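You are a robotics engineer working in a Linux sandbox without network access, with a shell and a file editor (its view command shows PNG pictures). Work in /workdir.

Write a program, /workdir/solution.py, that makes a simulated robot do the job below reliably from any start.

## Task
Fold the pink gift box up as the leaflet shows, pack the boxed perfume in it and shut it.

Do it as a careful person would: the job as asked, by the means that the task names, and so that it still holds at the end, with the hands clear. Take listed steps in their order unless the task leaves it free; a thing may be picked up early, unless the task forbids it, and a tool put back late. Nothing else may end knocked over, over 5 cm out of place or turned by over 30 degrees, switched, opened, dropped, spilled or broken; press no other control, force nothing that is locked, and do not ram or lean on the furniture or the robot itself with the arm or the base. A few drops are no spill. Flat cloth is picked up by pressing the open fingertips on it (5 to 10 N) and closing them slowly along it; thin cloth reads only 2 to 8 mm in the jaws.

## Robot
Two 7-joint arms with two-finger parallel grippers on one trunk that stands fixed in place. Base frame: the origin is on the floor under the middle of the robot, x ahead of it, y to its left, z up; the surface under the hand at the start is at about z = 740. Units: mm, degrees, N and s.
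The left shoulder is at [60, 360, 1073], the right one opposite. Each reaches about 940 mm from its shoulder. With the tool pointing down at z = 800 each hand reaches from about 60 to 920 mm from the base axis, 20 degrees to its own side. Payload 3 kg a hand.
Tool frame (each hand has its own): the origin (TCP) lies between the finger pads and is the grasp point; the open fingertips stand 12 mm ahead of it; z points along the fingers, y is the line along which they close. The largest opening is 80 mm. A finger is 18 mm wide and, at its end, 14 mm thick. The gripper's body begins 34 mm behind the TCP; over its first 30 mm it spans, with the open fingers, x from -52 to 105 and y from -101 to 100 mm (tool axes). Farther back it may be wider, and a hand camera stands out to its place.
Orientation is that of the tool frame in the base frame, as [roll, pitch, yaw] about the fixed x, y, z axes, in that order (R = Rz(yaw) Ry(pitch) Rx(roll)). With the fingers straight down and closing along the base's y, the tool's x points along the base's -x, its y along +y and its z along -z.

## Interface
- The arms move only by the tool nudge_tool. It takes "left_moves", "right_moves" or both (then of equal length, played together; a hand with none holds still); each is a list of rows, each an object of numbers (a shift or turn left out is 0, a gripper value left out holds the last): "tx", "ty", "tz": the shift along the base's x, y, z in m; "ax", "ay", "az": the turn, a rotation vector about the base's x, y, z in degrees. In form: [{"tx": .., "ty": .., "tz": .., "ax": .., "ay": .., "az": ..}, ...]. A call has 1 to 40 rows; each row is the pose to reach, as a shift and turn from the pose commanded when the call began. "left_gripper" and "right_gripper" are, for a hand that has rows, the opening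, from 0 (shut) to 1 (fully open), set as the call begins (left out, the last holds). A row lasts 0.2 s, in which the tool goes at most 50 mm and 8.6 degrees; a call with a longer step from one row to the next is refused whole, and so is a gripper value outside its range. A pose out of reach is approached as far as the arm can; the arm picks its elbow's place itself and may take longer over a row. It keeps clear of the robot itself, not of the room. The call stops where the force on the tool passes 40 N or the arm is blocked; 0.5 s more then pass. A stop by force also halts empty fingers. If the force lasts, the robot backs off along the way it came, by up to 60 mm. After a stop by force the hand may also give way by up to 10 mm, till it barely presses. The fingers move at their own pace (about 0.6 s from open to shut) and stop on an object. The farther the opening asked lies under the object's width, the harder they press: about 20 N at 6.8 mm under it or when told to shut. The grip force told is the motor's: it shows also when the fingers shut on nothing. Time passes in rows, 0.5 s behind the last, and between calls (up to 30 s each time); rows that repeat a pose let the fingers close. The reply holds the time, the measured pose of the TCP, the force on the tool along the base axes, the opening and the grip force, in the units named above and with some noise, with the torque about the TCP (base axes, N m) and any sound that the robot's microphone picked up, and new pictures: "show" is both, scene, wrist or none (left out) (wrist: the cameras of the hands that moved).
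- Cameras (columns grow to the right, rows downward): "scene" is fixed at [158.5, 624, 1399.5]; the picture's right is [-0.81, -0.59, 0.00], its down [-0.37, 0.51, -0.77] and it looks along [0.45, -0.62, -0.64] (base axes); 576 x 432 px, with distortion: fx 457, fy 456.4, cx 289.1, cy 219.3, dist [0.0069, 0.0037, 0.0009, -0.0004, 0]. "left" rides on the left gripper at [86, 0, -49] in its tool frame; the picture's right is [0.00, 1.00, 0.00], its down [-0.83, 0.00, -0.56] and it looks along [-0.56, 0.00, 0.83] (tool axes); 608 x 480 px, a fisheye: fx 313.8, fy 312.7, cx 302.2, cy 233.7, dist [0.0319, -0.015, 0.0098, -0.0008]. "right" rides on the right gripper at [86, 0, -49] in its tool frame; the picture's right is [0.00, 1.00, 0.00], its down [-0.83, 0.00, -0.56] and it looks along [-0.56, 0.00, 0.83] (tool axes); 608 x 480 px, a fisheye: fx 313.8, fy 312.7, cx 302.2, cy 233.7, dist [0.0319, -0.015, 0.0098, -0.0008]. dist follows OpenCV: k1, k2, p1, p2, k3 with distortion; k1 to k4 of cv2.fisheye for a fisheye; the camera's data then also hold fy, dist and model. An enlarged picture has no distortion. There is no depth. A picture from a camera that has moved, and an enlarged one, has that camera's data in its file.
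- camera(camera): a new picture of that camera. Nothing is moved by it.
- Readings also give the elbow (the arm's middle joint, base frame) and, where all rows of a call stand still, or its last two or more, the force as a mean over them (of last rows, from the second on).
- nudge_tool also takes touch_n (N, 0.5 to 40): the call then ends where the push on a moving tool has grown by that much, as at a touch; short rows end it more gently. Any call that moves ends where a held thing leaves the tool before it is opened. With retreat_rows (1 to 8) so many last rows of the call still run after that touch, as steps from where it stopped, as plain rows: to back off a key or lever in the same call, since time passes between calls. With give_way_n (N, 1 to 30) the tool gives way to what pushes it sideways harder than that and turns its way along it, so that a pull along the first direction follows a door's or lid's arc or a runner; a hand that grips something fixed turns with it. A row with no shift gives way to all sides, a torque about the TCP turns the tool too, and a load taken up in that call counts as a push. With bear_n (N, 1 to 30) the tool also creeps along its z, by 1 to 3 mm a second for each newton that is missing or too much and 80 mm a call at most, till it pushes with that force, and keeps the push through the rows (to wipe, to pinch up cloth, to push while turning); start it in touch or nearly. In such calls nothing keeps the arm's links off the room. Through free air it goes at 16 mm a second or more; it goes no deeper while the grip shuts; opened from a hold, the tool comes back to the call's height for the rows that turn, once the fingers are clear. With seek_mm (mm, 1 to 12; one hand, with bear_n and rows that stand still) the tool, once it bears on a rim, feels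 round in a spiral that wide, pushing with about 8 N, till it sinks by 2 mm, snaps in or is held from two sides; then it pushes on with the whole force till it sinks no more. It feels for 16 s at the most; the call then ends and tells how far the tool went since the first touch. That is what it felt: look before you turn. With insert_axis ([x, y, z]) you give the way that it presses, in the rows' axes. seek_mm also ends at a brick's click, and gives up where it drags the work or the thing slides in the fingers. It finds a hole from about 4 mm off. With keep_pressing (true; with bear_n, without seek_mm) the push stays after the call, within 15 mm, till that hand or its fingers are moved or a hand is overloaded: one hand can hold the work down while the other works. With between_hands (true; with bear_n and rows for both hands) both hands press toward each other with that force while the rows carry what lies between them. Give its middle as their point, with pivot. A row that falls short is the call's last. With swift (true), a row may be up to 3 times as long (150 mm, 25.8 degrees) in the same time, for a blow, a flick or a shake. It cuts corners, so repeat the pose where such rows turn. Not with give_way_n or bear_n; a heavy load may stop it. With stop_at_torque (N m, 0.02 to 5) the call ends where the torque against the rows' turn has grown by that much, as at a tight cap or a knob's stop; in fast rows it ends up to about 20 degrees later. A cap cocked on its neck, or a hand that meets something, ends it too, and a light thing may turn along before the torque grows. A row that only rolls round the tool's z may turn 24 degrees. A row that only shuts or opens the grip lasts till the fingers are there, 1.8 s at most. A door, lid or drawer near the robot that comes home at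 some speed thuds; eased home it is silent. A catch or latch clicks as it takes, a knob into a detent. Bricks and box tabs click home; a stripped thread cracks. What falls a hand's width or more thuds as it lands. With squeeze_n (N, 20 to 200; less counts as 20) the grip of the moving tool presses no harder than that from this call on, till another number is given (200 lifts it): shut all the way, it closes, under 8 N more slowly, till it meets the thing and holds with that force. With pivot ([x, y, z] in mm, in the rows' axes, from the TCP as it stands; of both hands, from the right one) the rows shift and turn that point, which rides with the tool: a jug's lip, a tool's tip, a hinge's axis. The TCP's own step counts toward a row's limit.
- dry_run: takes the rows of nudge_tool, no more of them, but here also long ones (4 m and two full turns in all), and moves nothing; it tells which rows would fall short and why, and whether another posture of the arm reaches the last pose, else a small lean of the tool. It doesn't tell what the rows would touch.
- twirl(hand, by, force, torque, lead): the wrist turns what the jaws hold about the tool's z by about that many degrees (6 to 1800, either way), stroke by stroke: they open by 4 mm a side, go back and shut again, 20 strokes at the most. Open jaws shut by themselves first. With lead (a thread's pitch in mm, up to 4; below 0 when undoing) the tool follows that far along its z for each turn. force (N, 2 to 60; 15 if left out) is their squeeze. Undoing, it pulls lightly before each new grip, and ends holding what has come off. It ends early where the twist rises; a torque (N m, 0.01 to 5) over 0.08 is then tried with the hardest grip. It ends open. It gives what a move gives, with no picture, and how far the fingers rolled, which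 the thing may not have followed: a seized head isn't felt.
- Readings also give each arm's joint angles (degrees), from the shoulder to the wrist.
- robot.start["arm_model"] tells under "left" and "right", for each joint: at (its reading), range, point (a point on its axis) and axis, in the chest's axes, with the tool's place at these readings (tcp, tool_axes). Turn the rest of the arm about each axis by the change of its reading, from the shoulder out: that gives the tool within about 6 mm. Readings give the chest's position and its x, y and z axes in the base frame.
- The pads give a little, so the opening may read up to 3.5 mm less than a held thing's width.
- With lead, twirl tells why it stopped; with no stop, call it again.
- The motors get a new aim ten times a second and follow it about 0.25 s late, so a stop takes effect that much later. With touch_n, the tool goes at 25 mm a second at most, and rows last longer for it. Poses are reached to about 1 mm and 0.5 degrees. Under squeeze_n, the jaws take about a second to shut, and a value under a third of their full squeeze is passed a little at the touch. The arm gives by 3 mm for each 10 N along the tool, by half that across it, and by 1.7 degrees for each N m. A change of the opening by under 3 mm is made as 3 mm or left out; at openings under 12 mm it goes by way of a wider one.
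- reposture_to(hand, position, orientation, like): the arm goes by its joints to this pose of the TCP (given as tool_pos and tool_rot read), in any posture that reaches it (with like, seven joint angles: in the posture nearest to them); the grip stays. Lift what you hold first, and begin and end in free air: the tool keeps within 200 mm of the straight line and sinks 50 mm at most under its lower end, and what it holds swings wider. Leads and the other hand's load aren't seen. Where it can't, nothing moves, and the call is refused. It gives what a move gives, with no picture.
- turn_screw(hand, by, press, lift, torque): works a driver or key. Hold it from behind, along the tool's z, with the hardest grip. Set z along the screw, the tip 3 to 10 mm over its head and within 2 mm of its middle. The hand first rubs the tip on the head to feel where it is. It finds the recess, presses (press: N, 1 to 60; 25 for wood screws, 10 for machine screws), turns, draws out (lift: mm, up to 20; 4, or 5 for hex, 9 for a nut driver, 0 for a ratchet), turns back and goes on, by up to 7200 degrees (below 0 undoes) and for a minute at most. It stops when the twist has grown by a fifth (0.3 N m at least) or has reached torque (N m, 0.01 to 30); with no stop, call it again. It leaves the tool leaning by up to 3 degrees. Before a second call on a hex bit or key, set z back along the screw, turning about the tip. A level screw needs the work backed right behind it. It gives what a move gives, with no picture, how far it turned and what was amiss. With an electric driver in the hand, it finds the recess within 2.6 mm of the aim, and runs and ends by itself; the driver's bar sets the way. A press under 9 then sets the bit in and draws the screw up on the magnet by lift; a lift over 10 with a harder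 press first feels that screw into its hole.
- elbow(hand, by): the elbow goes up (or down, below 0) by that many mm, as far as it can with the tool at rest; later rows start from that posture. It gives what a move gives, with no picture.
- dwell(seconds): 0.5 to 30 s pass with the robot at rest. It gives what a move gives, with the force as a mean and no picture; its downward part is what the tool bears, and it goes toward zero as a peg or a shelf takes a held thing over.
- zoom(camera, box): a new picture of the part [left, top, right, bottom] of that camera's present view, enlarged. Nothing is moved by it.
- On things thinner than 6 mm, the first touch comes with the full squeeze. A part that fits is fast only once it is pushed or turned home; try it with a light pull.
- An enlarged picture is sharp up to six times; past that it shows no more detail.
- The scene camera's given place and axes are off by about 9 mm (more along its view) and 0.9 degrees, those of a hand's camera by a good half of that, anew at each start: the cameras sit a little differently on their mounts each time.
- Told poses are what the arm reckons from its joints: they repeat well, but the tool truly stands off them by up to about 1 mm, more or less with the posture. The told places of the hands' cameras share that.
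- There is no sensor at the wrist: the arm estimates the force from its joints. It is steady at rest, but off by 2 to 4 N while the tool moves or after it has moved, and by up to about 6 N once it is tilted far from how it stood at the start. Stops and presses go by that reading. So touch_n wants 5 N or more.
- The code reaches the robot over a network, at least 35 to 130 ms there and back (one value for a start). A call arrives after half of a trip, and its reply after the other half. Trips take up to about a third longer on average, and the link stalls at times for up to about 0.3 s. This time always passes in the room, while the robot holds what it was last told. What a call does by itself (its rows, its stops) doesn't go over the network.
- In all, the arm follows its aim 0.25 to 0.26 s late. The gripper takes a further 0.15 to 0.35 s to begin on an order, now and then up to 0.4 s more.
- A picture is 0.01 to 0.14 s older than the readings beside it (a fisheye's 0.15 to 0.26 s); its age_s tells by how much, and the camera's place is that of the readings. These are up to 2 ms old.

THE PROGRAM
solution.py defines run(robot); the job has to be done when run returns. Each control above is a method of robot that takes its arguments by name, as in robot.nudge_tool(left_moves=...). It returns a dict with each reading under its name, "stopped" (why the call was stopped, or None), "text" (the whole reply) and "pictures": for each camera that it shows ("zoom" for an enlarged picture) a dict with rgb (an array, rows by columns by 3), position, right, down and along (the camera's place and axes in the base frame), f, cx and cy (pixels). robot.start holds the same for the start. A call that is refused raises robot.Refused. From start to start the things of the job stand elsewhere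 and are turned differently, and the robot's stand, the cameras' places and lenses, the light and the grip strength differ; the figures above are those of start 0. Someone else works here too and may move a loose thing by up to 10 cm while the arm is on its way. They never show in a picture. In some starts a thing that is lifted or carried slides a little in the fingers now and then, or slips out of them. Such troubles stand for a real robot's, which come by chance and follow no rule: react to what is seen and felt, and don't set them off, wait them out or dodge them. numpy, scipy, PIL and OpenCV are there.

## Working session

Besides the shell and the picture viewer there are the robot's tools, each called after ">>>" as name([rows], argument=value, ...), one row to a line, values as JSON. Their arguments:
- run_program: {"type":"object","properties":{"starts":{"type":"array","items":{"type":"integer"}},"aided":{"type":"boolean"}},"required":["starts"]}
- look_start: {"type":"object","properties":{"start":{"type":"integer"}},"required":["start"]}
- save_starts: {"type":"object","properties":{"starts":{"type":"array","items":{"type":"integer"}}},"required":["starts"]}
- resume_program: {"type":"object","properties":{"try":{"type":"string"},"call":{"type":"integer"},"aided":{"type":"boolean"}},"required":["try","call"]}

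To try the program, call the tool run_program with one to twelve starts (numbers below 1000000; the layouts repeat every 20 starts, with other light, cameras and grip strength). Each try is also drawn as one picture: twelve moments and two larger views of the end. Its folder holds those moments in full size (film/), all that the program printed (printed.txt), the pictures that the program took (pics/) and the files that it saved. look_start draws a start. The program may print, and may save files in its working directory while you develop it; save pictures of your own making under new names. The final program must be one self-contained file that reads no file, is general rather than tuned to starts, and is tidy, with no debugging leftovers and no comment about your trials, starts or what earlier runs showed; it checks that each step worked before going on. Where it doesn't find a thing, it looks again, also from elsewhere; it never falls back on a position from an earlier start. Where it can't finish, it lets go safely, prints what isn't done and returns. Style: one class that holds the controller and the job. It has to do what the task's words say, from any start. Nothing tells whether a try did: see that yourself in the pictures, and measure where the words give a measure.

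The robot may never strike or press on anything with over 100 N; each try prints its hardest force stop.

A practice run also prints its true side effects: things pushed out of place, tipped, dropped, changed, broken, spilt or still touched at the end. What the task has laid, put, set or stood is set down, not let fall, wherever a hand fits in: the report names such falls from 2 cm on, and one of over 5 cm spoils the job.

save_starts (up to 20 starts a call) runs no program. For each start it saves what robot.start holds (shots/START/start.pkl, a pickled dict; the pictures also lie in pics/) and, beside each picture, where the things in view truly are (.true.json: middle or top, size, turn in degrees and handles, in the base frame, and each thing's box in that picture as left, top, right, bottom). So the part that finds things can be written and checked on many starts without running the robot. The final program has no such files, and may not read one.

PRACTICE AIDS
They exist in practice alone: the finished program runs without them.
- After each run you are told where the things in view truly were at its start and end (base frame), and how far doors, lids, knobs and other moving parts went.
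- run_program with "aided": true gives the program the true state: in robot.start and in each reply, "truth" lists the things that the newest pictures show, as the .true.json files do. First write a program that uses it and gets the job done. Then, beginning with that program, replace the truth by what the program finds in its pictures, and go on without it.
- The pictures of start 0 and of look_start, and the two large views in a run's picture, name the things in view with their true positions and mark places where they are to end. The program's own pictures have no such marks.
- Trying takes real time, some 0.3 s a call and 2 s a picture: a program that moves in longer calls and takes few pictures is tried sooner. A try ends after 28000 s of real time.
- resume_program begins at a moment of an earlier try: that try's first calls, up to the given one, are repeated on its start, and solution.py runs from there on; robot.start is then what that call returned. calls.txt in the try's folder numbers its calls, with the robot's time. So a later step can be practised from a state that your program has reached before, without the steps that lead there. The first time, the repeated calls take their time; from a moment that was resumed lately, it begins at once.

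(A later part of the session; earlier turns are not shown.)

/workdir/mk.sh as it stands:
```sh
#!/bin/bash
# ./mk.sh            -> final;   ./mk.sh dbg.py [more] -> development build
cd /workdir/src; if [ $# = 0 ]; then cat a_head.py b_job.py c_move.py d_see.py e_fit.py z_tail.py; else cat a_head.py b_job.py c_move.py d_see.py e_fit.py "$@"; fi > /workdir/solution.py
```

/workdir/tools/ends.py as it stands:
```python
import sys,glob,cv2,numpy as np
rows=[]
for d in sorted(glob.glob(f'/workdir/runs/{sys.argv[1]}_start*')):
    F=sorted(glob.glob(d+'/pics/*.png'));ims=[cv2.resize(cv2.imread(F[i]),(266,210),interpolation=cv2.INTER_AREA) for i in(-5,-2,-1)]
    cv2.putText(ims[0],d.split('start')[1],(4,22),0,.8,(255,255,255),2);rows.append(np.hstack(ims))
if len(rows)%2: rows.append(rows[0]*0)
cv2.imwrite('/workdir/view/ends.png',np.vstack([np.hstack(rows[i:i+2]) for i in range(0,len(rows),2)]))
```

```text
truly, at the start (base frame, mm): pink gift box middle [428.0, 193.0, 741.0], turned -122.0 degrees; boxed perfume middle [497.0, -143.0, 756.0], turned 41.0 degrees; pink gift box inside top [431.0, 191.0, 743.0], turned -122.0 degrees; pink gift box left front ear middle [415.0, 328.0, 741.0], turned to -0.0 degrees (shut 90.0, open 0.0); pink gift box left outer wall middle [489.0, 293.0, 741.0], turned to -0.0 degrees (shut 90.0, open 0.0); pink gift box left wall top middle [506.0, 321.0, 741.0], turned to 0.0 degrees (shut 90.0, open 0.0); pink gift box left inner wall middle [523.0, 348.0, 741.0], turned to 0.0 degrees (shut 90.0, open 0.0); pink gift box right lid wing middle [517.0, 23.0, 741.0], turned to 0.0 degrees (shut 90.0, open 0.0); pink gift box front wall middle [357.0, 236.0, 741.0], turned to 0.0 degrees (shut 90.0, open 0.0); pink gift box left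 back ear middle [554.0, 243.0, 741.0], turned to 0.0 degrees (shut 90.0, open 0.0); pink gift box right back ear middle [440.0, 58.0, 741.0], turned to 0.0 degrees (shut 90.0, open 0.0); pink gift box back wall middle [498.0, 149.0, 741.0], turned to -0.0 degrees (shut 90.0, open 0.0); pink gift box right inner wall middle [332.0, 38.0, 741.0], turned to 0.0 degrees (shut 90.0, open 0.0); pink gift box right wall top middle [349.0, 65.0, 741.0], turned to 0.0 degrees (shut 90.0, open 0.0); pink gift box right outer wall middle [366.0, 93.0, 741.0], turned to -0.0 degrees (shut 90.0, open 0.0); pink gift box lid middle [568.0, 107.0, 741.0], turned to -0.0 degrees (shut 90.0, open 0.0)
truly, at the end (base frame, mm): pink gift box right wall top middle [487.0, -9.0, 800.0], turned to 88.1 degrees (shut 90.0, open 0.0); pink gift box left wall top middle [499.0, 161.0, 799.0], turned to 94.7 degrees (shut 90.0, open 0.0); pink gift box right outer wall middle [486.0, -12.0, 771.0], turned to 89.5 degrees (shut 90.0, open 0.0); pink gift box right lid wing middle [488.0, -1.0, 776.0], turned to 90.8 degrees (shut 90.0, open 0.0); pink gift box right inner wall middle [487.0, -5.0, 771.0], turned to 91.2 degrees (shut 90.0, open 0.0); pink gift box left outer wall middle [499.0, 164.0, 771.0], turned to 89.6 degrees (shut 90.0, open 0.0); pink gift box left inner wall middle [499.0, 157.0, 770.0], turned to 84.5 degrees (shut 90.0, open 0.0); pink gift box left lid wing middle [499.0, 151.0, 776.0], turned to 93.7 degrees (shut 90.0, open 0.0); pink gift box lid middle [493.0, 76.0, 797.0], turned to 91.5 degrees (shut 90.0, open 0.0); pink gift box front wall middle [439.0, 80.0, 770.0], turned to 89.4 degrees (shut 90.0, open 0.0); pink gift box back wall middle [546.0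, 72.0, 771.0], turned to 91.0 degrees (shut 90.0, open 0.0); gift box leaflet middle [844.0, 184.0, 873.0], turned -88.0 degrees
truly, parts that move: pink gift box left front ear turns from 90 (shut) to 0 (open) degrees: -0 at the start, -15.8 to 146.8 on the way, 89.5 at the end; pink gift box left outer wall turns from 90 (shut) to 0 (open) degrees: -0 at the start, -0 to 90.4 on the way, 89.6 at the end; pink gift box left wall top turns from 90 (shut) to 0 (open) degrees: 0 at the start, -0.2 to 98.8 on the way, 94.7 at the end; pink gift box left inner wall turns from 90 (shut) to 0 (open) degrees: 0 at the start, 0 to 104.9 on the way, 84.5 at the end; pink gift box right lid wing turns from 90 (shut) to 0 (open) degrees: 0 at the start, 0 to 159.2 on the way, 90.8 at the end; pink gift box front wall turns from 90 (shut) to 0 (open) degrees: 0 at the start, 0 to 143.7 on the way, 89.4 at the end; pink gift box left back ear turns from 90 (shut) to 0 (open) degrees: 0 at the start, -18.2 to 142.3 on the way, 89.5 at the end; pink gift box right back ear turns from 90 (shut) to 0 (open) degrees: 0 at the start, -18.2 to 141.5 on the way, 89.5 at the end
The perfume is packed and the box is shut.

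start 119: the program ran to its end; ended at 705 s after 400 calls; force stops 1, the hardest at 40 N; side effects: none; picture: runs/048_start119/film.png
truly, at the start (base frame, mm): pink gift box middle [394.0, 106.0, 741.0], turned -118.0 degrees; boxed perfume middle [406.0, -233.0, 756.0], turned 38.0 degrees; pink gift box inside top [398.0, 104.0, 743.0], turned -118.0 degrees; pink gift box right lid wing middle [493.0, -58.0, 741.0], turned to 0.0 degrees (shut 90.0, open 0.0); pink gift box left inner wall middle [480.0, 266.0, 741.0], turned to 0.0 degrees (shut 90.0, open 0.0); pink gift box right back ear middle [415.0, -28.0, 741.0], turned to 0.0 degrees (shut 90.0, open 0.0); pink gift box left wall top middle [465.0, 238.0, 741.0], turned to 0.0 degrees (shut 90.0, open 0.0); pink gift box left back ear middle [517.0, 163.0, 741.0], turned to 0.0 degrees (shut 90.0, open 0.0); pink gift box left outer wall middle [450.0, 210.0, 741.0], turned to -0.0 degrees (shut 90.0, open 0.0); pink gift box tuck flap middle [608.0, -8.0, 741.0], turned to -0.0 degrees (shut 90.0, open 0.0); pink gift box lid middle [539.0, 29.0, 741.0], turned to -0.0 degrees (shut 90.0, open 0.0); pink gift box left lid wing middle [586.0, 115.0, 741.0], turned to 0.0 degrees (shut 90.0, open 0.0); pink gift box right inner wall middle [308.0, -54.0, 741.0], turned to 0.0 degrees (shut 90.0, open 0.0); pink gift box right wall top middle [323.0, -26.0, 741.0], turned to 0.0 degrees (shut 90.0, open 0.0); pink gift box left front ear middle [373.0, 240.0, 741.0], turned to -0.0 degrees (shut 90.0, open 0.0); pink gift box right outer wall middle [339.0, 3.0, 741.0], turned to -0.0 degrees (shut 90.0, open 0.0)
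truly, at the end (base frame, mm): pink gift box right wall top middle [461.0, -16.0, 800.0], turned to 88.1 degrees (shut 90.0, open 0.0); pink gift box left wall top middle [459.0, 155.0, 800.0], turned to 88.1 degrees (shut 90.0, open 0.0); pink gift box right outer wall middle [461.0, -19.0, 771.0], turned to 89.5 degrees (shut 90.0, open 0.0); pink gift box right lid wing middle [462.0, -6.0, 776.0], turned to 94.6 degrees (shut 90.0, open 0.0); pink gift box right inner wall middle [461.0, -12.0, 771.0], turned to 91.2 degrees (shut 90.0, open 0.0); pink gift box left outer wall middle [459.0, 158.0, 771.0], turned to 89.5 degrees (shut 90.0, open 0.0); pink gift box left inner wall middle [459.0, 151.0, 771.0], turned to 91.2 degrees (shut 90.0, open 0.0); pink gift box left lid wing middle [460.0, 145.0, 776.0], turned to 94.8 degrees (shut 90.0, open 0.0); pink gift box lid middle [461.0, 70.0, 797.0], turned to 91.5 degrees (shut 90.0, open 0.0); pink gift box front wall middle [406.0, 69.0, 770.0], turned to 89.4 degrees (shut 90.0, open 0.0); pink gift box tuck flap middle [409.0, 69.0, 769.0], turned to 88.0 degrees (shut 90.0, open 0.0); pink gift box back wall middle [514.0, 70.0, 771.0], turned to 91.0 degrees (shut 90.0, open 0.0); gift box leaflet middle [806.0, 84.0, 873.0], turned -102.0 degrees
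truly, parts that move: pink gift box right lid wing turns from 90 (shut) to 0 (open) degrees: 0 at the start, -0.4 to 164.5 on the way, 94.6 at the end; pink gift box left inner wall turns from 90 (shut) to 0 (open) degrees: 0 at the start, 0 to 108.3 on the way, 91.2 at the end; pink gift box right back ear turns from 90 (shut) to 0 (open) degrees: 0 at the start, -20.3 to 144.8 on the way, 89.5 at the end; pink gift box left wall top turns from 90 (shut) to 0 (open) degrees: 0 at the start, -0.2 to 98.5 on the way, 88.1 at the end; pink gift box left back ear turns from 90 (shut) to 0 (open) degrees: 0 at the start, -20.3 to 143.5 on the way, 89.5 at the end; pink gift box left outer wall turns from 90 (shut) to 0 (open) degrees: -0 at the start, -0.3 to 90.4 on the way, 89.5 at the end; pink gift box tuck flap turns from 90 (shut) to 0 (open) degrees: -0 at the start, -6 to 126.1 on the way, 88 at the end; pink gift box lid turns from 90 (shut) to 0 (open) degrees: -0 at the start, -92.3 to 91.5 on the way, 91.5 at the end
Broken off: stopped in row 8 (right hand): the force on the tool passed its limit at 40 N (the readings are from after the stop); the commanded pose is now the measured one
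The perfume is packed and the box is shut.
```

```bash
cd /workdir && python tools/ends.py 048 && python - <<'E'
import glob,json,numpy as np
for s in (115,116,117,119):
    d=f'runs/048_start{s}'
    cams=[l.split() for l in open(d+'/calls.txt') if 'camera' in l]
    F=[f for f in sorted(glob.glob(d+'/pics/*.png')) if '/000_' not in f]
    print(s,len(cams),len(F),' '.join(f"{i}:{c[0]}{f.split('_')[-1][0]}@{float(c[1]):.0f}" for i,(c,f) in enumerate(zip(cams,F))))
E
```

```text
115 54 54 0:3l@3 1:4r@3 2:9l@17 3:10r@17 4:13l@20 5:14r@20 6:17r@27 7:20r@29 8:24r@36 9:27r@40 10:33r@45 11:36l@50 12:37r@50 13:45l@68 14:46r@68 15:52l@76 16:53r@77 17:64l@101 18:75l@126 19:76r@126 20:79l@131 21:80r@132 22:86l@140 23:93l@159 24:101l@181 25:112l@204 26:121l@224 27:128r@235 28:135r@249 29:146r@272 30:155r@292 31:162r@307 32:166l@312 33:167r@312 34:171r@318 35:210r@377 36:215l@384 37:216r@384 38:220l@390 39:252l@440 40:265l@466 41:273r@478 42:287r@504 43:304r@536 44:307r@541 45:310r@543 46:314r@550 47:317r@554 48:321r@559 49:328r@568 50:331r@571 51:338r@586 52:356l@617 53:357r@617
116 67 67 0:3l@3 1:4r@3 2:9l@17 3:10r@17 4:13l@21 5:14r@21 6:17r@25 7:20r@28 8:24r@36 9:27r@39 10:33r@45 11:36l@50 12:37r@50 13:45l@68 14:46r@68 15:52l@78 16:53r@78 17:64l@103 18:78l@136 19:79r@137 20:82l@142 21:83r@142 22:89l@152 23:90r@153 24:96l@162 25:103l@181 26:111l@203 27:122l@226 28:131l@246 29:138r@257 30:145r@271 31:156r@296 32:165r@315 33:172r@330 34:176l@336 35:177r@336 36:181r@341 37:224r@407 38:229l@416 39:230r@416 40:234l@421 41:270l@478 42:283l@505 43:291r@517 44:304r@542 45:321r@576 46:324r@580 47:327r@582 48:331r@590 49:334r@594 50:338r@599 51:345r@609 52:348r@612 53:355r@626 54:360l@634 55:361r@634 56:368r@644 57:370r@646 58:387l@674 59:388r@674 60:391l@680 61:392r@680 62:397r@687 63:399r@688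 64:406r@702 65:423l@733 66:424r@733
117 70 70 0:3l@3 1:4r@3 2:9l@16 3:10r@17 4:13l@20 5:14r@20 6:17r@25 7:20r@28 8:24r@36 9:27r@39 10:33r@46 11:36l@50 12:37r@50 13:43l@62 14:44r@62 15:55l@87 16:66l@111 17:67r@111 18:70l@117 19:71r@118 20:77l@127 21:78r@127 22:84l@135 23:94l@158 24:102l@181 25:113l@204 26:122l@224 27:129r@235 28:136r@250 29:147r@273 30:155l@288 31:156r@288 32:161r@296 33:170r@315 34:177r@332 35:181l@337 36:182r@337 37:186r@343 38:232r@415 39:237l@424 40:238r@424 41:242l@430 42:275l@480 43:288l@509 44:296r@521 45:309r@546 46:326r@578 47:329r@582 48:332r@585 49:336r@592 50:339r@597 51:343r@601 52:350r@611 53:353r@614 54:360r@628 55:377l@659 56:378r@659 57:382l@666 58:383r@666 59:388r@672 60:390r@674 61:397r@688 62:414l@717 63:415r@717 64:418l@724 65:419r@724 66:424r@730 67:426r@732 68:443l@760 69:444r@760
119 59 59 0:3l@3 1:4r@3 2:9l@17 3:10r@17 4:13l@20 5:14r@21 6:17r@25 7:20r@27 8:23r@30 9:26r@34 10:30r@42 11:33r@46 12:39r@52 13:42l@56 14:43r@56 15:49l@68 16:50r@68 17:61l@93 18:75l@125 19:76r@125 20:79l@131 21:80r@131 22:86l@142 23:87r@142 24:93l@150 25:100l@169 26:108l@192 27:122l@219 28:134l@244 29:141r@254 30:148r@269 31:159r@293 32:167l@308 33:168r@308 34:173r@316 35:182r@335 36:189r@350 37:193l@356 38:194r@356 39:198r@361 40:240r@429 41:248l@447 42:249r@447 43:253l@452 44:296l@519 45:309l@546 46:317r@557 47:330r@583 48:347r@618 49:350r@622 50:353r@625 51:357r@632 52:360r@637 53:364r@641 54:371r@651 55:374r@655 56:381r@669 57:398l@700 58:399r@700
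```

View /workdir/view/ends.png

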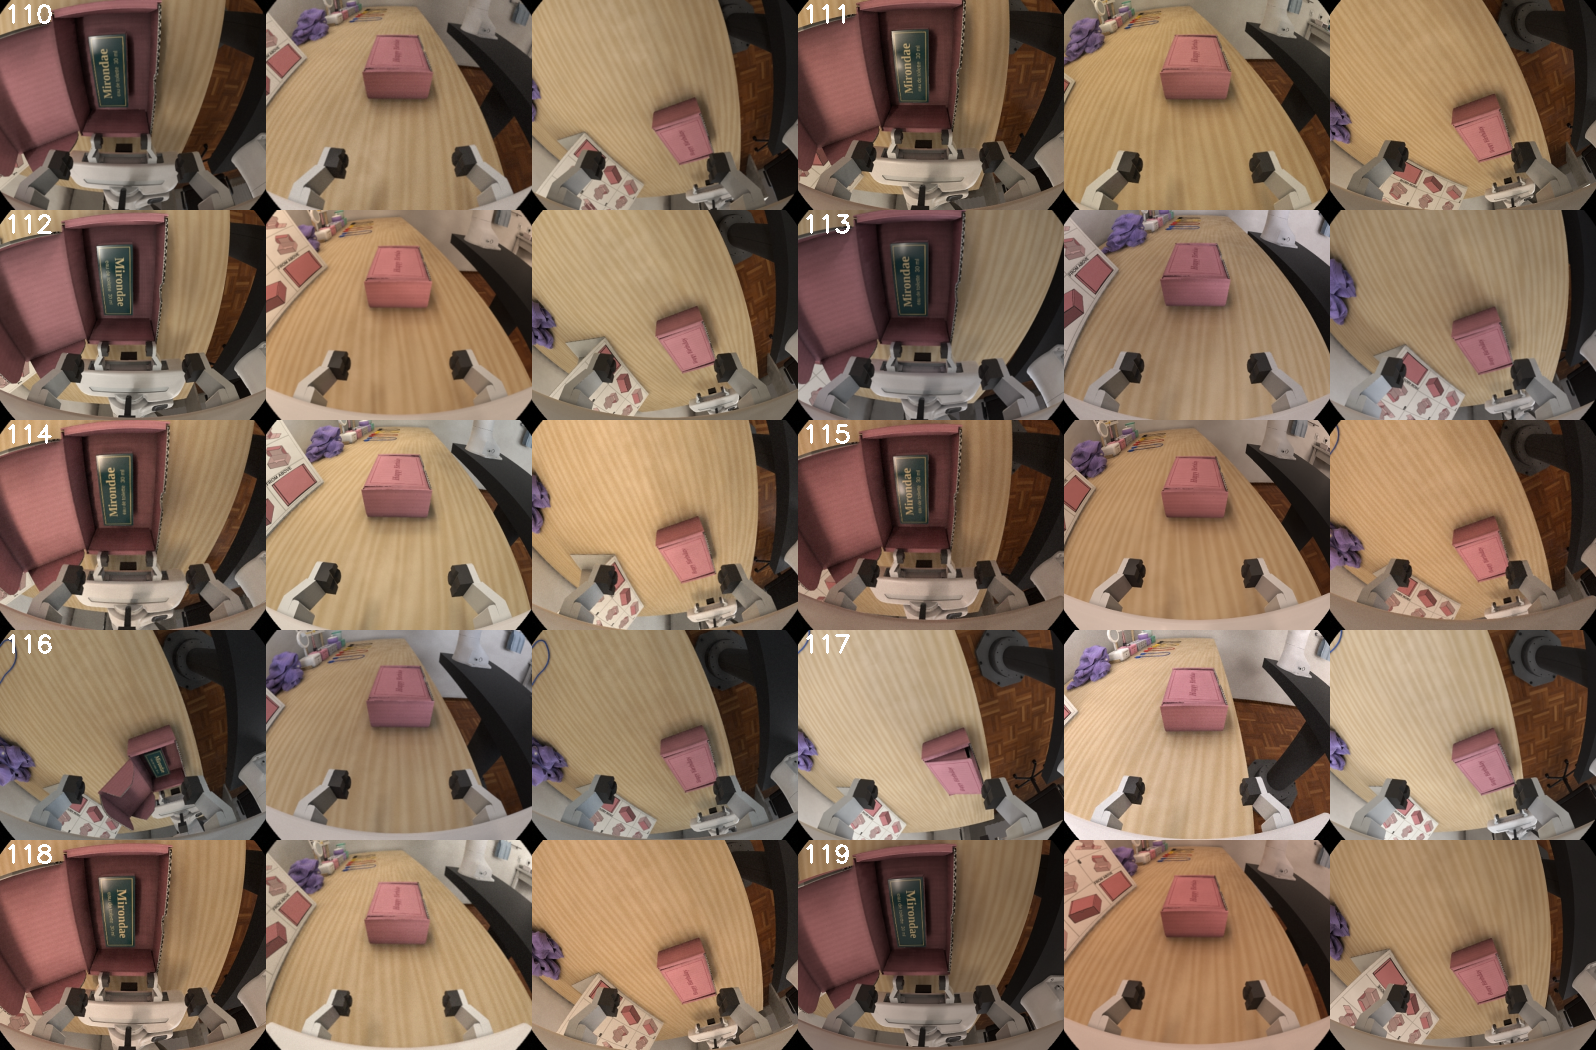

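```bash
cd /workdir && cat > tools/seq.py <<'E'
import sys,glob,cv2,numpy as np
ims=[]
for a in sys.argv[1:]:
    d,ix=a.split(':');F=[f for f in sorted(glob.glob(f'/workdir/runs/{d}/pics/*.png')) if '/000_' not in f]
    for i in ix.split(','):
        im=cv2.resize(cv2.imread(F[int(i)]),(304,240),interpolation=cv2.INTER_AREA);cv2.putText(im,d.split('start')[1]+':'+i,(4,22),0,.7,(255,255,255),2);ims.append(im)
while len(ims)%5: ims.append(ims[0]*0)
cv2.imwrite('/workdir/view/seq.png',np.vstack([np.hstack(ims[i:i+5]) for i in range(0,len(ims),5)]))
E
python tools/seq.py 048_start116:51,52,53,55,56,57,58,59,63,64 048_start117:52,53,54,55,56,60,61,62,63,67
```

```text
(no output)
```

View /workdir/view/seq.png

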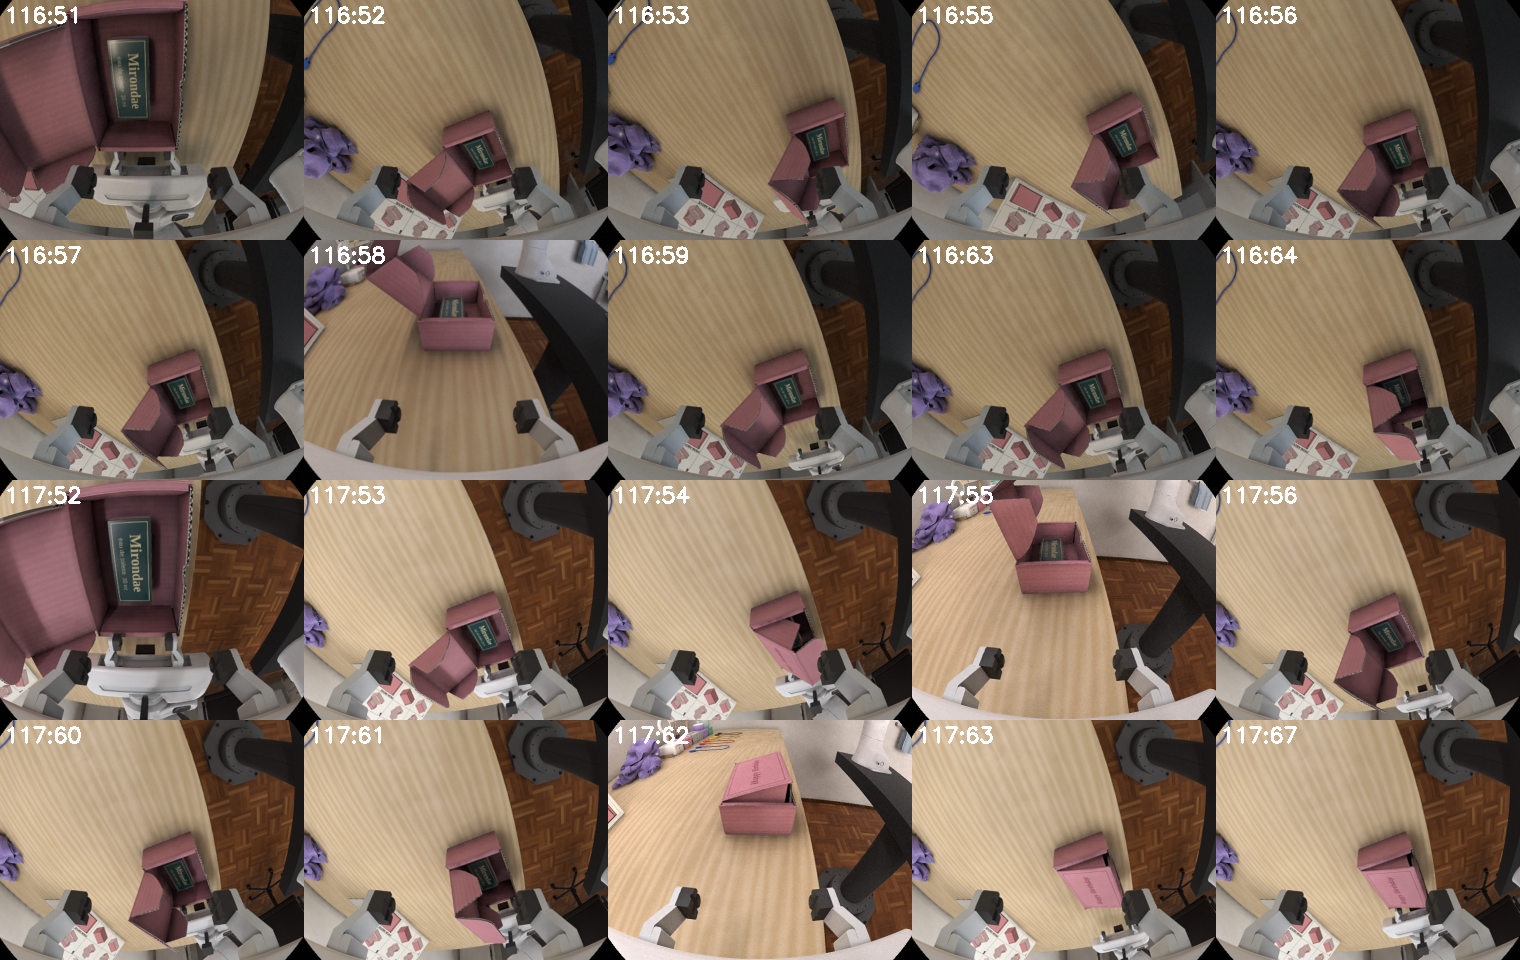

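```bash
cd /workdir && ./mk.sh dbg.py
```

```text
(no output)
```

>>> run_program(starts=[116,117,119], aided=true)

```text
start 116: the program ran to its end; ended at 661 s after 376 calls; force stops 0; side effects: none; picture: runs/049_start116/film.png
truly, at the start (base frame, mm): pink gift box middle [496.0, 251.0, 741.0], turned -138.0 degrees; boxed perfume middle [490.0, -116.0, 756.0], turned 56.0 degrees; pink gift box inside top [499.0, 248.0, 743.0], turned -138.0 degrees; pink gift box tuck flap middle [659.0, 72.0, 741.0], turned to -0.0 degrees (shut 90.0, open 0.0); pink gift box left front ear middle [521.0, 385.0, 741.0], turned to -0.0 degrees (shut 90.0, open 0.0); pink gift box right lid wing middle [535.0, 63.0, 741.0], turned to 0.0 degrees (shut 90.0, open 0.0); pink gift box lid middle [607.0, 129.0, 741.0], turned to -0.0 degrees (shut 90.0, open 0.0); pink gift box front wall middle [440.0, 312.0, 741.0], turned to 0.0 degrees (shut 90.0, open 0.0); pink gift box left outer wall middle [583.0, 330.0, 741.0], turned to -0.0 degrees (shut 90.0, open 0.0); pink gift box left wall top middle [607.0, 352.0, 741.0], turned to 0.0 degrees (shut 90.0, open 0.0); pink gift box left lid wing middle [680.0, 195.0, 741.0], turned to 0.0 degrees (shut 90.0, open 0.0); pink gift box left inner wall middle [630.0, 373.0, 741.0], turned to 0.0 degrees (shut 90.0, open 0.0); pink gift box right front ear middle [361.0, 238.0, 741.0], turned to -0.0 degrees (shut 90.0, open 0.0); pink gift box right back ear middle [471.0, 118.0, 741.0], turned to 0.0 degrees (shut 90.0, open 0.0); pink gift box back wall middle [552.0, 190.0, 741.0], turned to -0.0 degrees (shut 90.0, open 0.0); pink gift box left back ear middle [631.0, 264.0, 741.0], turned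 to 0.0 degrees (shut 90.0, open 0.0)
truly, at the end (base frame, mm): pink gift box right wall top middle [506.0, -14.0, 800.0], turned to 87.5 degrees (shut 90.0, open 0.0); pink gift box left wall top middle [507.0, 156.0, 800.0], turned to 88.1 degrees (shut 90.0, open 0.0); pink gift box right outer wall middle [506.0, -17.0, 771.0], turned to 89.5 degrees (shut 90.0, open 0.0); pink gift box right lid wing middle [507.0, -4.0, 776.0], turned to 95.9 degrees (shut 90.0, open 0.0); pink gift box right inner wall middle [506.0, -10.0, 771.0], turned to 91.8 degrees (shut 90.0, open 0.0); pink gift box left outer wall middle [507.0, 160.0, 771.0], turned to 89.5 degrees (shut 90.0, open 0.0); pink gift box left inner wall middle [507.0, 153.0, 771.0], turned to 91.2 degrees (shut 90.0, open 0.0); pink gift box lid middle [507.0, 71.0, 797.0], turned to 91.5 degrees (shut 90.0, open 0.0); pink gift box front wall middle [452.0, 71.0, 770.0], turned to 89.4 degrees (shut 90.0, open 0.0); pink gift box tuck flap middle [455.0, 71.0, 769.0], turned to 88.1 degrees (shut 90.0, open 0.0); pink gift box back wall middle [560.0, 71.0, 771.0], turned to 91.0 degrees (shut 90.0, open 0.0); gift box leaflet middle [851.0, 266.0, 873.0], turned -87.0 degrees; blue lead middle [661.0, -382.0, 742.0]; blue plug middle [764.0, -344.0, 745.0], turned -88.0 degrees
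truly, parts that move: pink gift box tuck flap turns from 90 (shut) to 0 (open) degrees: -0 at the start, -5.6 to 126.9 on the way, 88.1 at the end; pink gift box left front ear turns from 90 (shut) to 0 (open) degrees: -0 at the start, -15.2 to 145.6 on the way, 89.5 at the end; pink gift box right lid wing turns from 90 (shut) to 0 (open) degrees: 0 at the start, -0.1 to 164.4 on the way, 95.9 at the end; pink gift box lid turns from 90 (shut) to 0 (open) degrees: -0 at the start, -93.3 to 91.5 on the way, 91.5 at the end; pink gift box front wall turns from 90 (shut) to 0 (open) degrees: 0 at the start, 0 to 143.7 on the way, 89.4 at the end; pink gift box left outer wall turns from 90 (shut) to 0 (open) degrees: -0 at the start, -0.1 to 90.4 on the way, 89.5 at the end; pink gift box left wall top turns from 90 (shut) to 0 (open) degrees: 0 at the start, -0.2 to 98.2 on the way, 88.1 at the end; pink gift box left lid wing turns from 90 (shut) to 0 (open) degrees: 0 at the start, 0 to 167.8 on the way, 93 at the end
The perfume is packed and the box is shut.

start 117: the program ran to its end; ended at 650 s after 372 calls; force stops 0; side effects: none; picture: runs/049_start117/film.png
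truly, at the start (base frame, mm): pink gift box middle [597.0, 159.0, 741.0], turned -85.0 degrees; boxed perfume middle [672.0, -133.0, 756.0], turned 69.0 degrees; pink gift box inside top [601.0, 159.0, 743.0], turned -85.0 degrees; pink gift box left wall top middle [585.0, 308.0, 741.0], turned to 0.0 degrees (shut 90.0, open 0.0); pink gift box left outer wall middle [587.0, 276.0, 741.0], turned to -0.0 degrees (shut 90.0, open 0.0); pink gift box left front ear middle [507.0, 260.0, 741.0], turned to -0.0 degrees (shut 90.0, open 0.0); pink gift box left inner wall middle [582.0, 340.0, 741.0], turned to 0.0 degrees (shut 90.0, open 0.0); pink gift box left back ear middle [669.0, 274.0, 741.0], turned to 0.0 degrees (shut 90.0, open 0.0); pink gift box front wall middle [515.0, 152.0, 741.0], turned to 0.0 degrees (shut 90.0, open 0.0); pink gift box back wall middle [680.0, 166.0, 741.0], turned to -0.0 degrees (shut 90.0, open 0.0); pink gift box left lid wing middle [753.0, 270.0, 741.0], turned to 0.0 degrees (shut 90.0, open 0.0); pink gift box lid middle [761.0, 172.0, 741.0], turned to -0.0 degrees (shut 90.0, open 0.0); pink gift box right front ear middle [524.0, 44.0, 741.0], turned to -0.0 degrees (shut 90.0, open 0.0); pink gift box right outer wall middle [607.0, 42.0, 741.0], turned to -0.0 degrees (shut 90.0, open 0.0); pink gift box right back ear middle [687.0, 57.0, 741.0], turned to 0.0 degrees (shut 90.0, open 0.0); pink gift box right inner wall middle [612.0, -22.0, 741.0], turned to 0.0 degrees (shut 90.0, open 0.0)
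truly, at the end (base frame, mm): pink gift box right wall top middle [531.0, -11.0, 800.0], turned to 86.9 degrees (shut 90.0, open 0.0); pink gift box left wall top middle [536.0, 159.0, 799.0], turned to 94.4 degrees (shut 90.0, open 0.0); pink gift box right outer wall middle [531.0, -15.0, 771.0], turned to 89.5 degrees (shut 90.0, open 0.0); pink gift box right lid wing middle [532.0, -2.0, 776.0], turned to 92.5 degrees (shut 90.0, open 0.0); pink gift box right inner wall middle [531.0, -8.0, 771.0], turned to 92.4 degrees (shut 90.0, open 0.0); pink gift box left outer wall middle [536.0, 162.0, 771.0], turned to 89.5 degrees (shut 90.0, open 0.0); pink gift box left inner wall middle [535.0, 155.0, 770.0], turned to 84.9 degrees (shut 90.0, open 0.0); pink gift box left lid wing middle [536.0, 149.0, 776.0], turned to 95.5 degrees (shut 90.0, open 0.0); pink gift box lid middle [534.0, 74.0, 797.0], turned to 91.5 degrees (shut 90.0, open 0.0); pink gift box front wall middle [479.0, 75.0, 770.0], turned to 89.3 degrees (shut 90.0, open 0.0); pink gift box tuck flap middle [482.0, 75.0, 769.0], turned to 88.0 degrees (shut 90.0, open 0.0); pink gift box back wall middle [587.0, 72.0, 771.0], turned to 91.0 degrees (shut 90.0, open 0.0)
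truly, parts that move: pink gift box left wall top turns from 90 (shut) to 0 (open) degrees: 0 at the start, -0.2 to 98.1 on the way, 94.4 at the end; pink gift box left outer wall turns from 90 (shut) to 0 (open) degrees: -0 at the start, -0 to 90.4 on the way, 89.5 at the end; pink gift box left front ear turns from 90 (shut) to 0 (open) degrees: -0 at the start, -17.6 to 149 on the way, 89.5 at the end; pink gift box left inner wall turns from 90 (shut) to 0 (open) degrees: 0 at the start, 0 to 108.6 on the way, 84.9 at the end; pink gift box left back ear turns from 90 (shut) to 0 (open) degrees: 0 at the start, -13.3 to 146.1 on the way, 89.5 at the end; pink gift box front wall turns from 90 (shut) to 0 (open) degrees: 0 at the start, 0 to 144.5 on the way, 89.3 at the end; pink gift box back wall turns from 90 (shut) to 0 (open) degrees: -0 at the start, -0.6 to 142.5 on the way, 91 at the end; pink gift box left lid wing turns from 90 (shut) to 0 (open) degrees: 0 at the start, 0 to 164.3 on the way, 95.5 at the end
The perfume is packed and the box is shut.

start 119: the program ran to its end; ended at 769 s after 417 calls; force stops 1, the hardest at 40 N; side effects: none; picture: runs/049_start119/film.png
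truly, at the start (base frame, mm): pink gift box middle [394.0, 106.0, 741.0], turned -118.0 degrees; boxed perfume middle [406.0, -233.0, 756.0], turned 38.0 degrees; pink gift box inside top [398.0, 104.0, 743.0], turned -118.0 degrees; pink gift box right lid wing middle [493.0, -58.0, 741.0], turned to 0.0 degrees (shut 90.0, open 0.0); pink gift box left inner wall middle [480.0, 266.0, 741.0], turned to 0.0 degrees (shut 90.0, open 0.0); pink gift box right back ear middle [415.0, -28.0, 741.0], turned to 0.0 degrees (shut 90.0, open 0.0); pink gift box left wall top middle [465.0, 238.0, 741.0], turned to 0.0 degrees (shut 90.0, open 0.0); pink gift box left back ear middle [517.0, 163.0, 741.0], turned to 0.0 degrees (shut 90.0, open 0.0); pink gift box left outer wall middle [450.0, 210.0, 741.0], turned to -0.0 degrees (shut 90.0, open 0.0); pink gift box tuck flap middle [608.0, -8.0, 741.0], turned to -0.0 degrees (shut 90.0, open 0.0); pink gift box lid middle [539.0, 29.0, 741.0], turned to -0.0 degrees (shut 90.0, open 0.0); pink gift box left lid wing middle [586.0, 115.0, 741.0], turned to 0.0 degrees (shut 90.0, open 0.0); pink gift box right inner wall middle [308.0, -54.0, 741.0], turned to 0.0 degrees (shut 90.0, open 0.0); pink gift box right wall top middle [323.0, -26.0, 741.0], turned to 0.0 degrees (shut 90.0, open 0.0); pink gift box left front ear middle [373.0, 240.0, 741.0], turned to -0.0 degrees (shut 90.0, open 0.0); pink gift box right outer wall middle [339.0, 3.0, 741.0], turned to -0.0 degrees (shut 90.0, open 0.0)
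truly, at the end (base frame, mm): pink gift box middle [277.0, 65.0, 792.0], turned -89.0 degrees; boxed perfume middle [303.0, 66.0, 769.0], turned 91.0 degrees; pink gift box inside top [279.0, 65.0, 789.0], turned -89.0 degrees; pink gift box right wall top middle [333.0, -19.0, 810.0], turned to 88.1 degrees (shut 90.0, open 0.0); pink gift box right lid wing middle [405.0, -9.0, 771.0], turned to 93.0 degrees (shut 90.0, open 0.0); pink gift box right outer wall middle [306.0, -23.0, 801.0], turned to 89.5 degrees (shut 90.0, open 0.0); pink gift box left wall top middle [331.0, 151.0, 810.0], turned to 88.0 degrees (shut 90.0, open 0.0); pink gift box right inner wall middle [306.0, -16.0, 801.0], turned to 91.2 degrees (shut 90.0, open 0.0); pink gift box left lid wing middle [403.0, 143.0, 771.0], turned to 93.3 degrees (shut 90.0, open 0.0); pink gift box left outer wall middle [303.0, 154.0, 801.0], turned to 89.5 degrees (shut 90.0, open 0.0); pink gift box left inner wall middle [304.0, 147.0, 801.0], turned to 91.3 degrees (shut 90.0, open 0.0); pink gift box front wall middle [287.0, 66.0, 853.0], turned to 89.6 degrees (shut 90.0, open 0.0); pink gift box tuck flap middle [463.0, 68.0, 764.0], turned to 72.7 degrees (shut 90.0, open 0.0); pink gift box lid middle [400.0, 67.0, 750.0], turned to -27.0 degrees (shut 90.0, open 0.0); pink gift box back wall middle [321.0, 66.0, 750.0], turned to 89.8 degrees (shut 90.0, open 0.0); gift box leaflet middle [806.0, 84.0, 873.0], turned -102.0 degrees
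truly, parts that move: pink gift box right lid wing turns from 90 (shut) to 0 (open) degrees: 0 at the start, -0.2 to 163 on the way, 93 at the end; pink gift box left inner wall turns from 90 (shut) to 0 (open) degrees: 0 at the start, 0 to 109.5 on the way, 91.3 at the end; pink gift box right back ear turns from 90 (shut) to 0 (open) degrees: 0 at the start, -21.2 to 143.1 on the way, 89.5 at the end; pink gift box left wall top turns from 90 (shut) to 0 (open) degrees: 0 at the start, -0.2 to 99 on the way, 88 at the end; pink gift box left back ear turns from 90 (shut) to 0 (open) degrees: 0 at the start, -21.2 to 143.5 on the way, 89.5 at the end; pink gift box left outer wall turns from 90 (shut) to 0 (open) degrees: -0 at the start, -0.2 to 90.4 on the way, 89.5 at the end; pink gift box tuck flap turns from 90 (shut) to 0 (open) degrees: -0 at the start, -5.9 to 126.6 on the way, 72.7 at the end; pink gift box lid turns from 90 (shut) to 0 (open) degrees: -0 at the start, -94 to 11.4 on the way, -27 at the end
Broken off: stopped in row 8 (right hand): the force on the tool passed its limit at 40 N (the readings are from after the stop); the commanded pose is now the measured one
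FAILED fold_front_ear(1,) 0 call 159
Broken off: the box is not in sight
FAILED shut_lid 0 call 396
Broken off: the box is not in sight
FAILED shut_lid 1 call 402
Broken off: the box is not in sight
FAILED shut_lid 2 call 408
Broken off: the box is not in sight
FAILED shut_lid 3 call 414
Not done: shut the lid
```

```bash
cd /workdir && cp old/final_047.py solution.py; for s in 116 117; do echo == $s; awk '/## shut_lid 0/,/## shut_lid 1/' runs/049_start$s/log.txt | sed -E 's/ (lt|rt|li|ri)=[0-9]+//g' | cut -c1-150 | head -14; done; grep -B3 -A1 "at 4[0-9] N" runs/049_start119/log.txt runs/049_start117/log.txt -h | cut -c1-170
```

```text
== 116
## shut_lid 0
[348] stand_by:865 t=609 L F=-3,1,20 R p=200,-20,232 o=79.7 F=-1,0,-1 | LID=-56 TUCK=73 lw=93 | d=2,2,1
   look#39 q=0.66 place=507.1,72.0,-90.7  err=-1.1,0.9,-0.2
[351] raise_lid:530 t=613 L F=-4,-0,18 R p=-0,168,112 o=39.8 F=0,0,0 | LID=-56 TUCK=73 lw=93 rw=96 | d=1,-1,0
[352] raise_lid:531 t=616 L F=-4,-2,20 R p=1,3,133 o=39.8 F=-1,1,1 | LID=43 TUCK=73 lw=93 rw=96 | d=1,-1,0
[353] raise_lid:532 t=619 L p=-99,-10,70 o=57.1 F=-4,-2,20 R p=1,3,133 o=39.8 F=-0,1,1 | LID=43 TUCK=73 lw=93 rw=96 | d=1,-1,0
[354] raise_lid:533 t=621 L F=-3,-1,20 R p=0,75,235 o=39.8 F=0,0,-1 | LID=7 TUCK=73 lw=93 rw=96 | d=1,-1,0
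[355] stand_by:865 t=623 L F=-6,-1,20 R p=200,-20,232 o=79.7 F=-1,1,0 | LID=7 TUCK=73 lw=93 rw=96 | d=1,-1,0
   look#40 q=0.71 place=507.1,72.1,-90.5 LID=6/7 err=-1.1,0.8,-0.0
[358] tuck_lid:545 t=628 L F=-5,-0,21 R p=-1,24,159 o=79.7 F=-2,-0,1 | LID=7 TUCK=73 lw=93 rw=96 | d=1,-0,0
[359] tuck_lid:546 t=630 L F=-5,-1,21 R p=0,-57,127 o=79.9 F=-1,1,1 | LID=51 TUCK=73 lw=93 rw=96 | d=1,-0,0
[360] tuck_lid:548 t=631 L F=-5,-1,21 R p=1,-41,127 o=60.1 F=-1,-1,-1 | LID=48 TUCK=73 lw=93 rw=96 | d=1,-0,0
[361] tuck_lid:549 t=633 L F=-5,-1,20 R p=0,-29,110 o=45.5 F=0,-1,2 | LID=51 TUCK=101 lw=93 rw=96 | d=1,-0,0
[362] tuck_lid:550 t=636 L F=-5,-1,20 R p=0,-33,84 o=39.2 F=1,-1,6 | LID=68 TUCK=117 lw=93 rw=96 | d=1,-0,0
== 117
## shut_lid 0
[343] stand_by:865 t=599 L F=1,-2,19 R p=200,-20,232 o=79.8 F=0,0,-0 | LID=-55 TUCK=73 lw=96 | d=-1,-2,0
   look#38 q=0.77 place=535.7,72.4,-90.8  err=0.9,1.7,-0.1
[346] raise_lid:530 t=604 L F=1,-2,20 R p=-1,166,115 o=40.2 F=0,0,1 | LID=-55 TUCK=73 lw=96 rw=92 | d=-1,-2,0
[347] raise_lid:531 t=607 L F=1,-2,19 R p=1,3,134 o=40.2 F=1,4,3 | LID=44 TUCK=73 lw=110 rw=92 | d=-1,-2,0
[348] raise_lid:532 t=610 L p=-91,-9,71 o=57.0 F=1,-2,19 R p=1,3,134 o=40.2 F=1,3,2 | LID=44 TUCK=73 lw=107 rw=92 | d=-1,-2,0
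[349] raise_lid:533 t=611 L F=1,-1,19 R p=1,74,234 o=40.2 F=0,0,-0 | LID=7 TUCK=73 lw=98 rw=92 | d=-1,-2,0
[350] stand_by:865 t=614 L F=1,-2,23 R p=199,-20,232 o=80.0 F=-1,1,-0 | LID=7 TUCK=73 lw=96 rw=92 | d=-1,-2,0
   look#39 q=0.75 place=535.3,72.1,-90.7 LID=6/7 err=1.2,1.4,0.0
[353] tuck_lid:545 t=618 L F=2,-2,19 R p=-0,25,159 o=80.0 F=1,1,-1 | LID=7 TUCK=73 lw=96 rw=92 | d=-1,-1,0
[354] tuck_lid:546 t=620 L F=3,-1,20 R p=1,-57,128 o=80.0 F=0,3,2 | LID=51 TUCK=73 lw=105 rw=92 | d=-1,-2,-1
[355] tuck_lid:548 t=622 L F=2,-2,20 R p=1,-40,127 o=56.9 F=2,3,2 | LID=48 TUCK=73 lw=99 rw=92 | d=-1,-2,-1
[356] tuck_lid:549 t=623 L F=2,-1,19 R p=1,-29,110 o=46.1 F=-1,-2,3 | LID=50 TUCK=104 lw=99 rw=92 | d=-1,-2,-1
[357] tuck_lid:550 t=626 L F=2,-1,19 R p=1,-33,86 o=40.8 F=2,-2,7 | LID=68 TUCK=116 lw=99 rw=92 | d=-1,-2,-1
   look#19 q=0.62 place=453.6,70.1,-92.5 B=69/69 rbe=84/83 err=-0.2,-0.3,0.5
   q l -57,48,58,142,-82,40,-23 sw=41 r -66,58,103,142,-60,72,13 sw=59 place 454,70,-92
## fold_front_ear(1,) 0
[154] fold_front_ear:321 t=292 L F=1,-0,1 R p=137,-108,31 o=51.3 F=-1,-0,-1 STOP stopped in row 8 (right hand):  at 40 N  | F=77 B=69 lfe=85 rfe=-3 lbe=83 rbe=83 | d=0,1,
[155] let_go:698 t=294 L F=1,-1,1 R p=138,-109,31 o=71.4 F=-0,-1,-0 | F=78 B=69 lfe=85 lbe=83 rbe=83 | d=-2,4,1
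```

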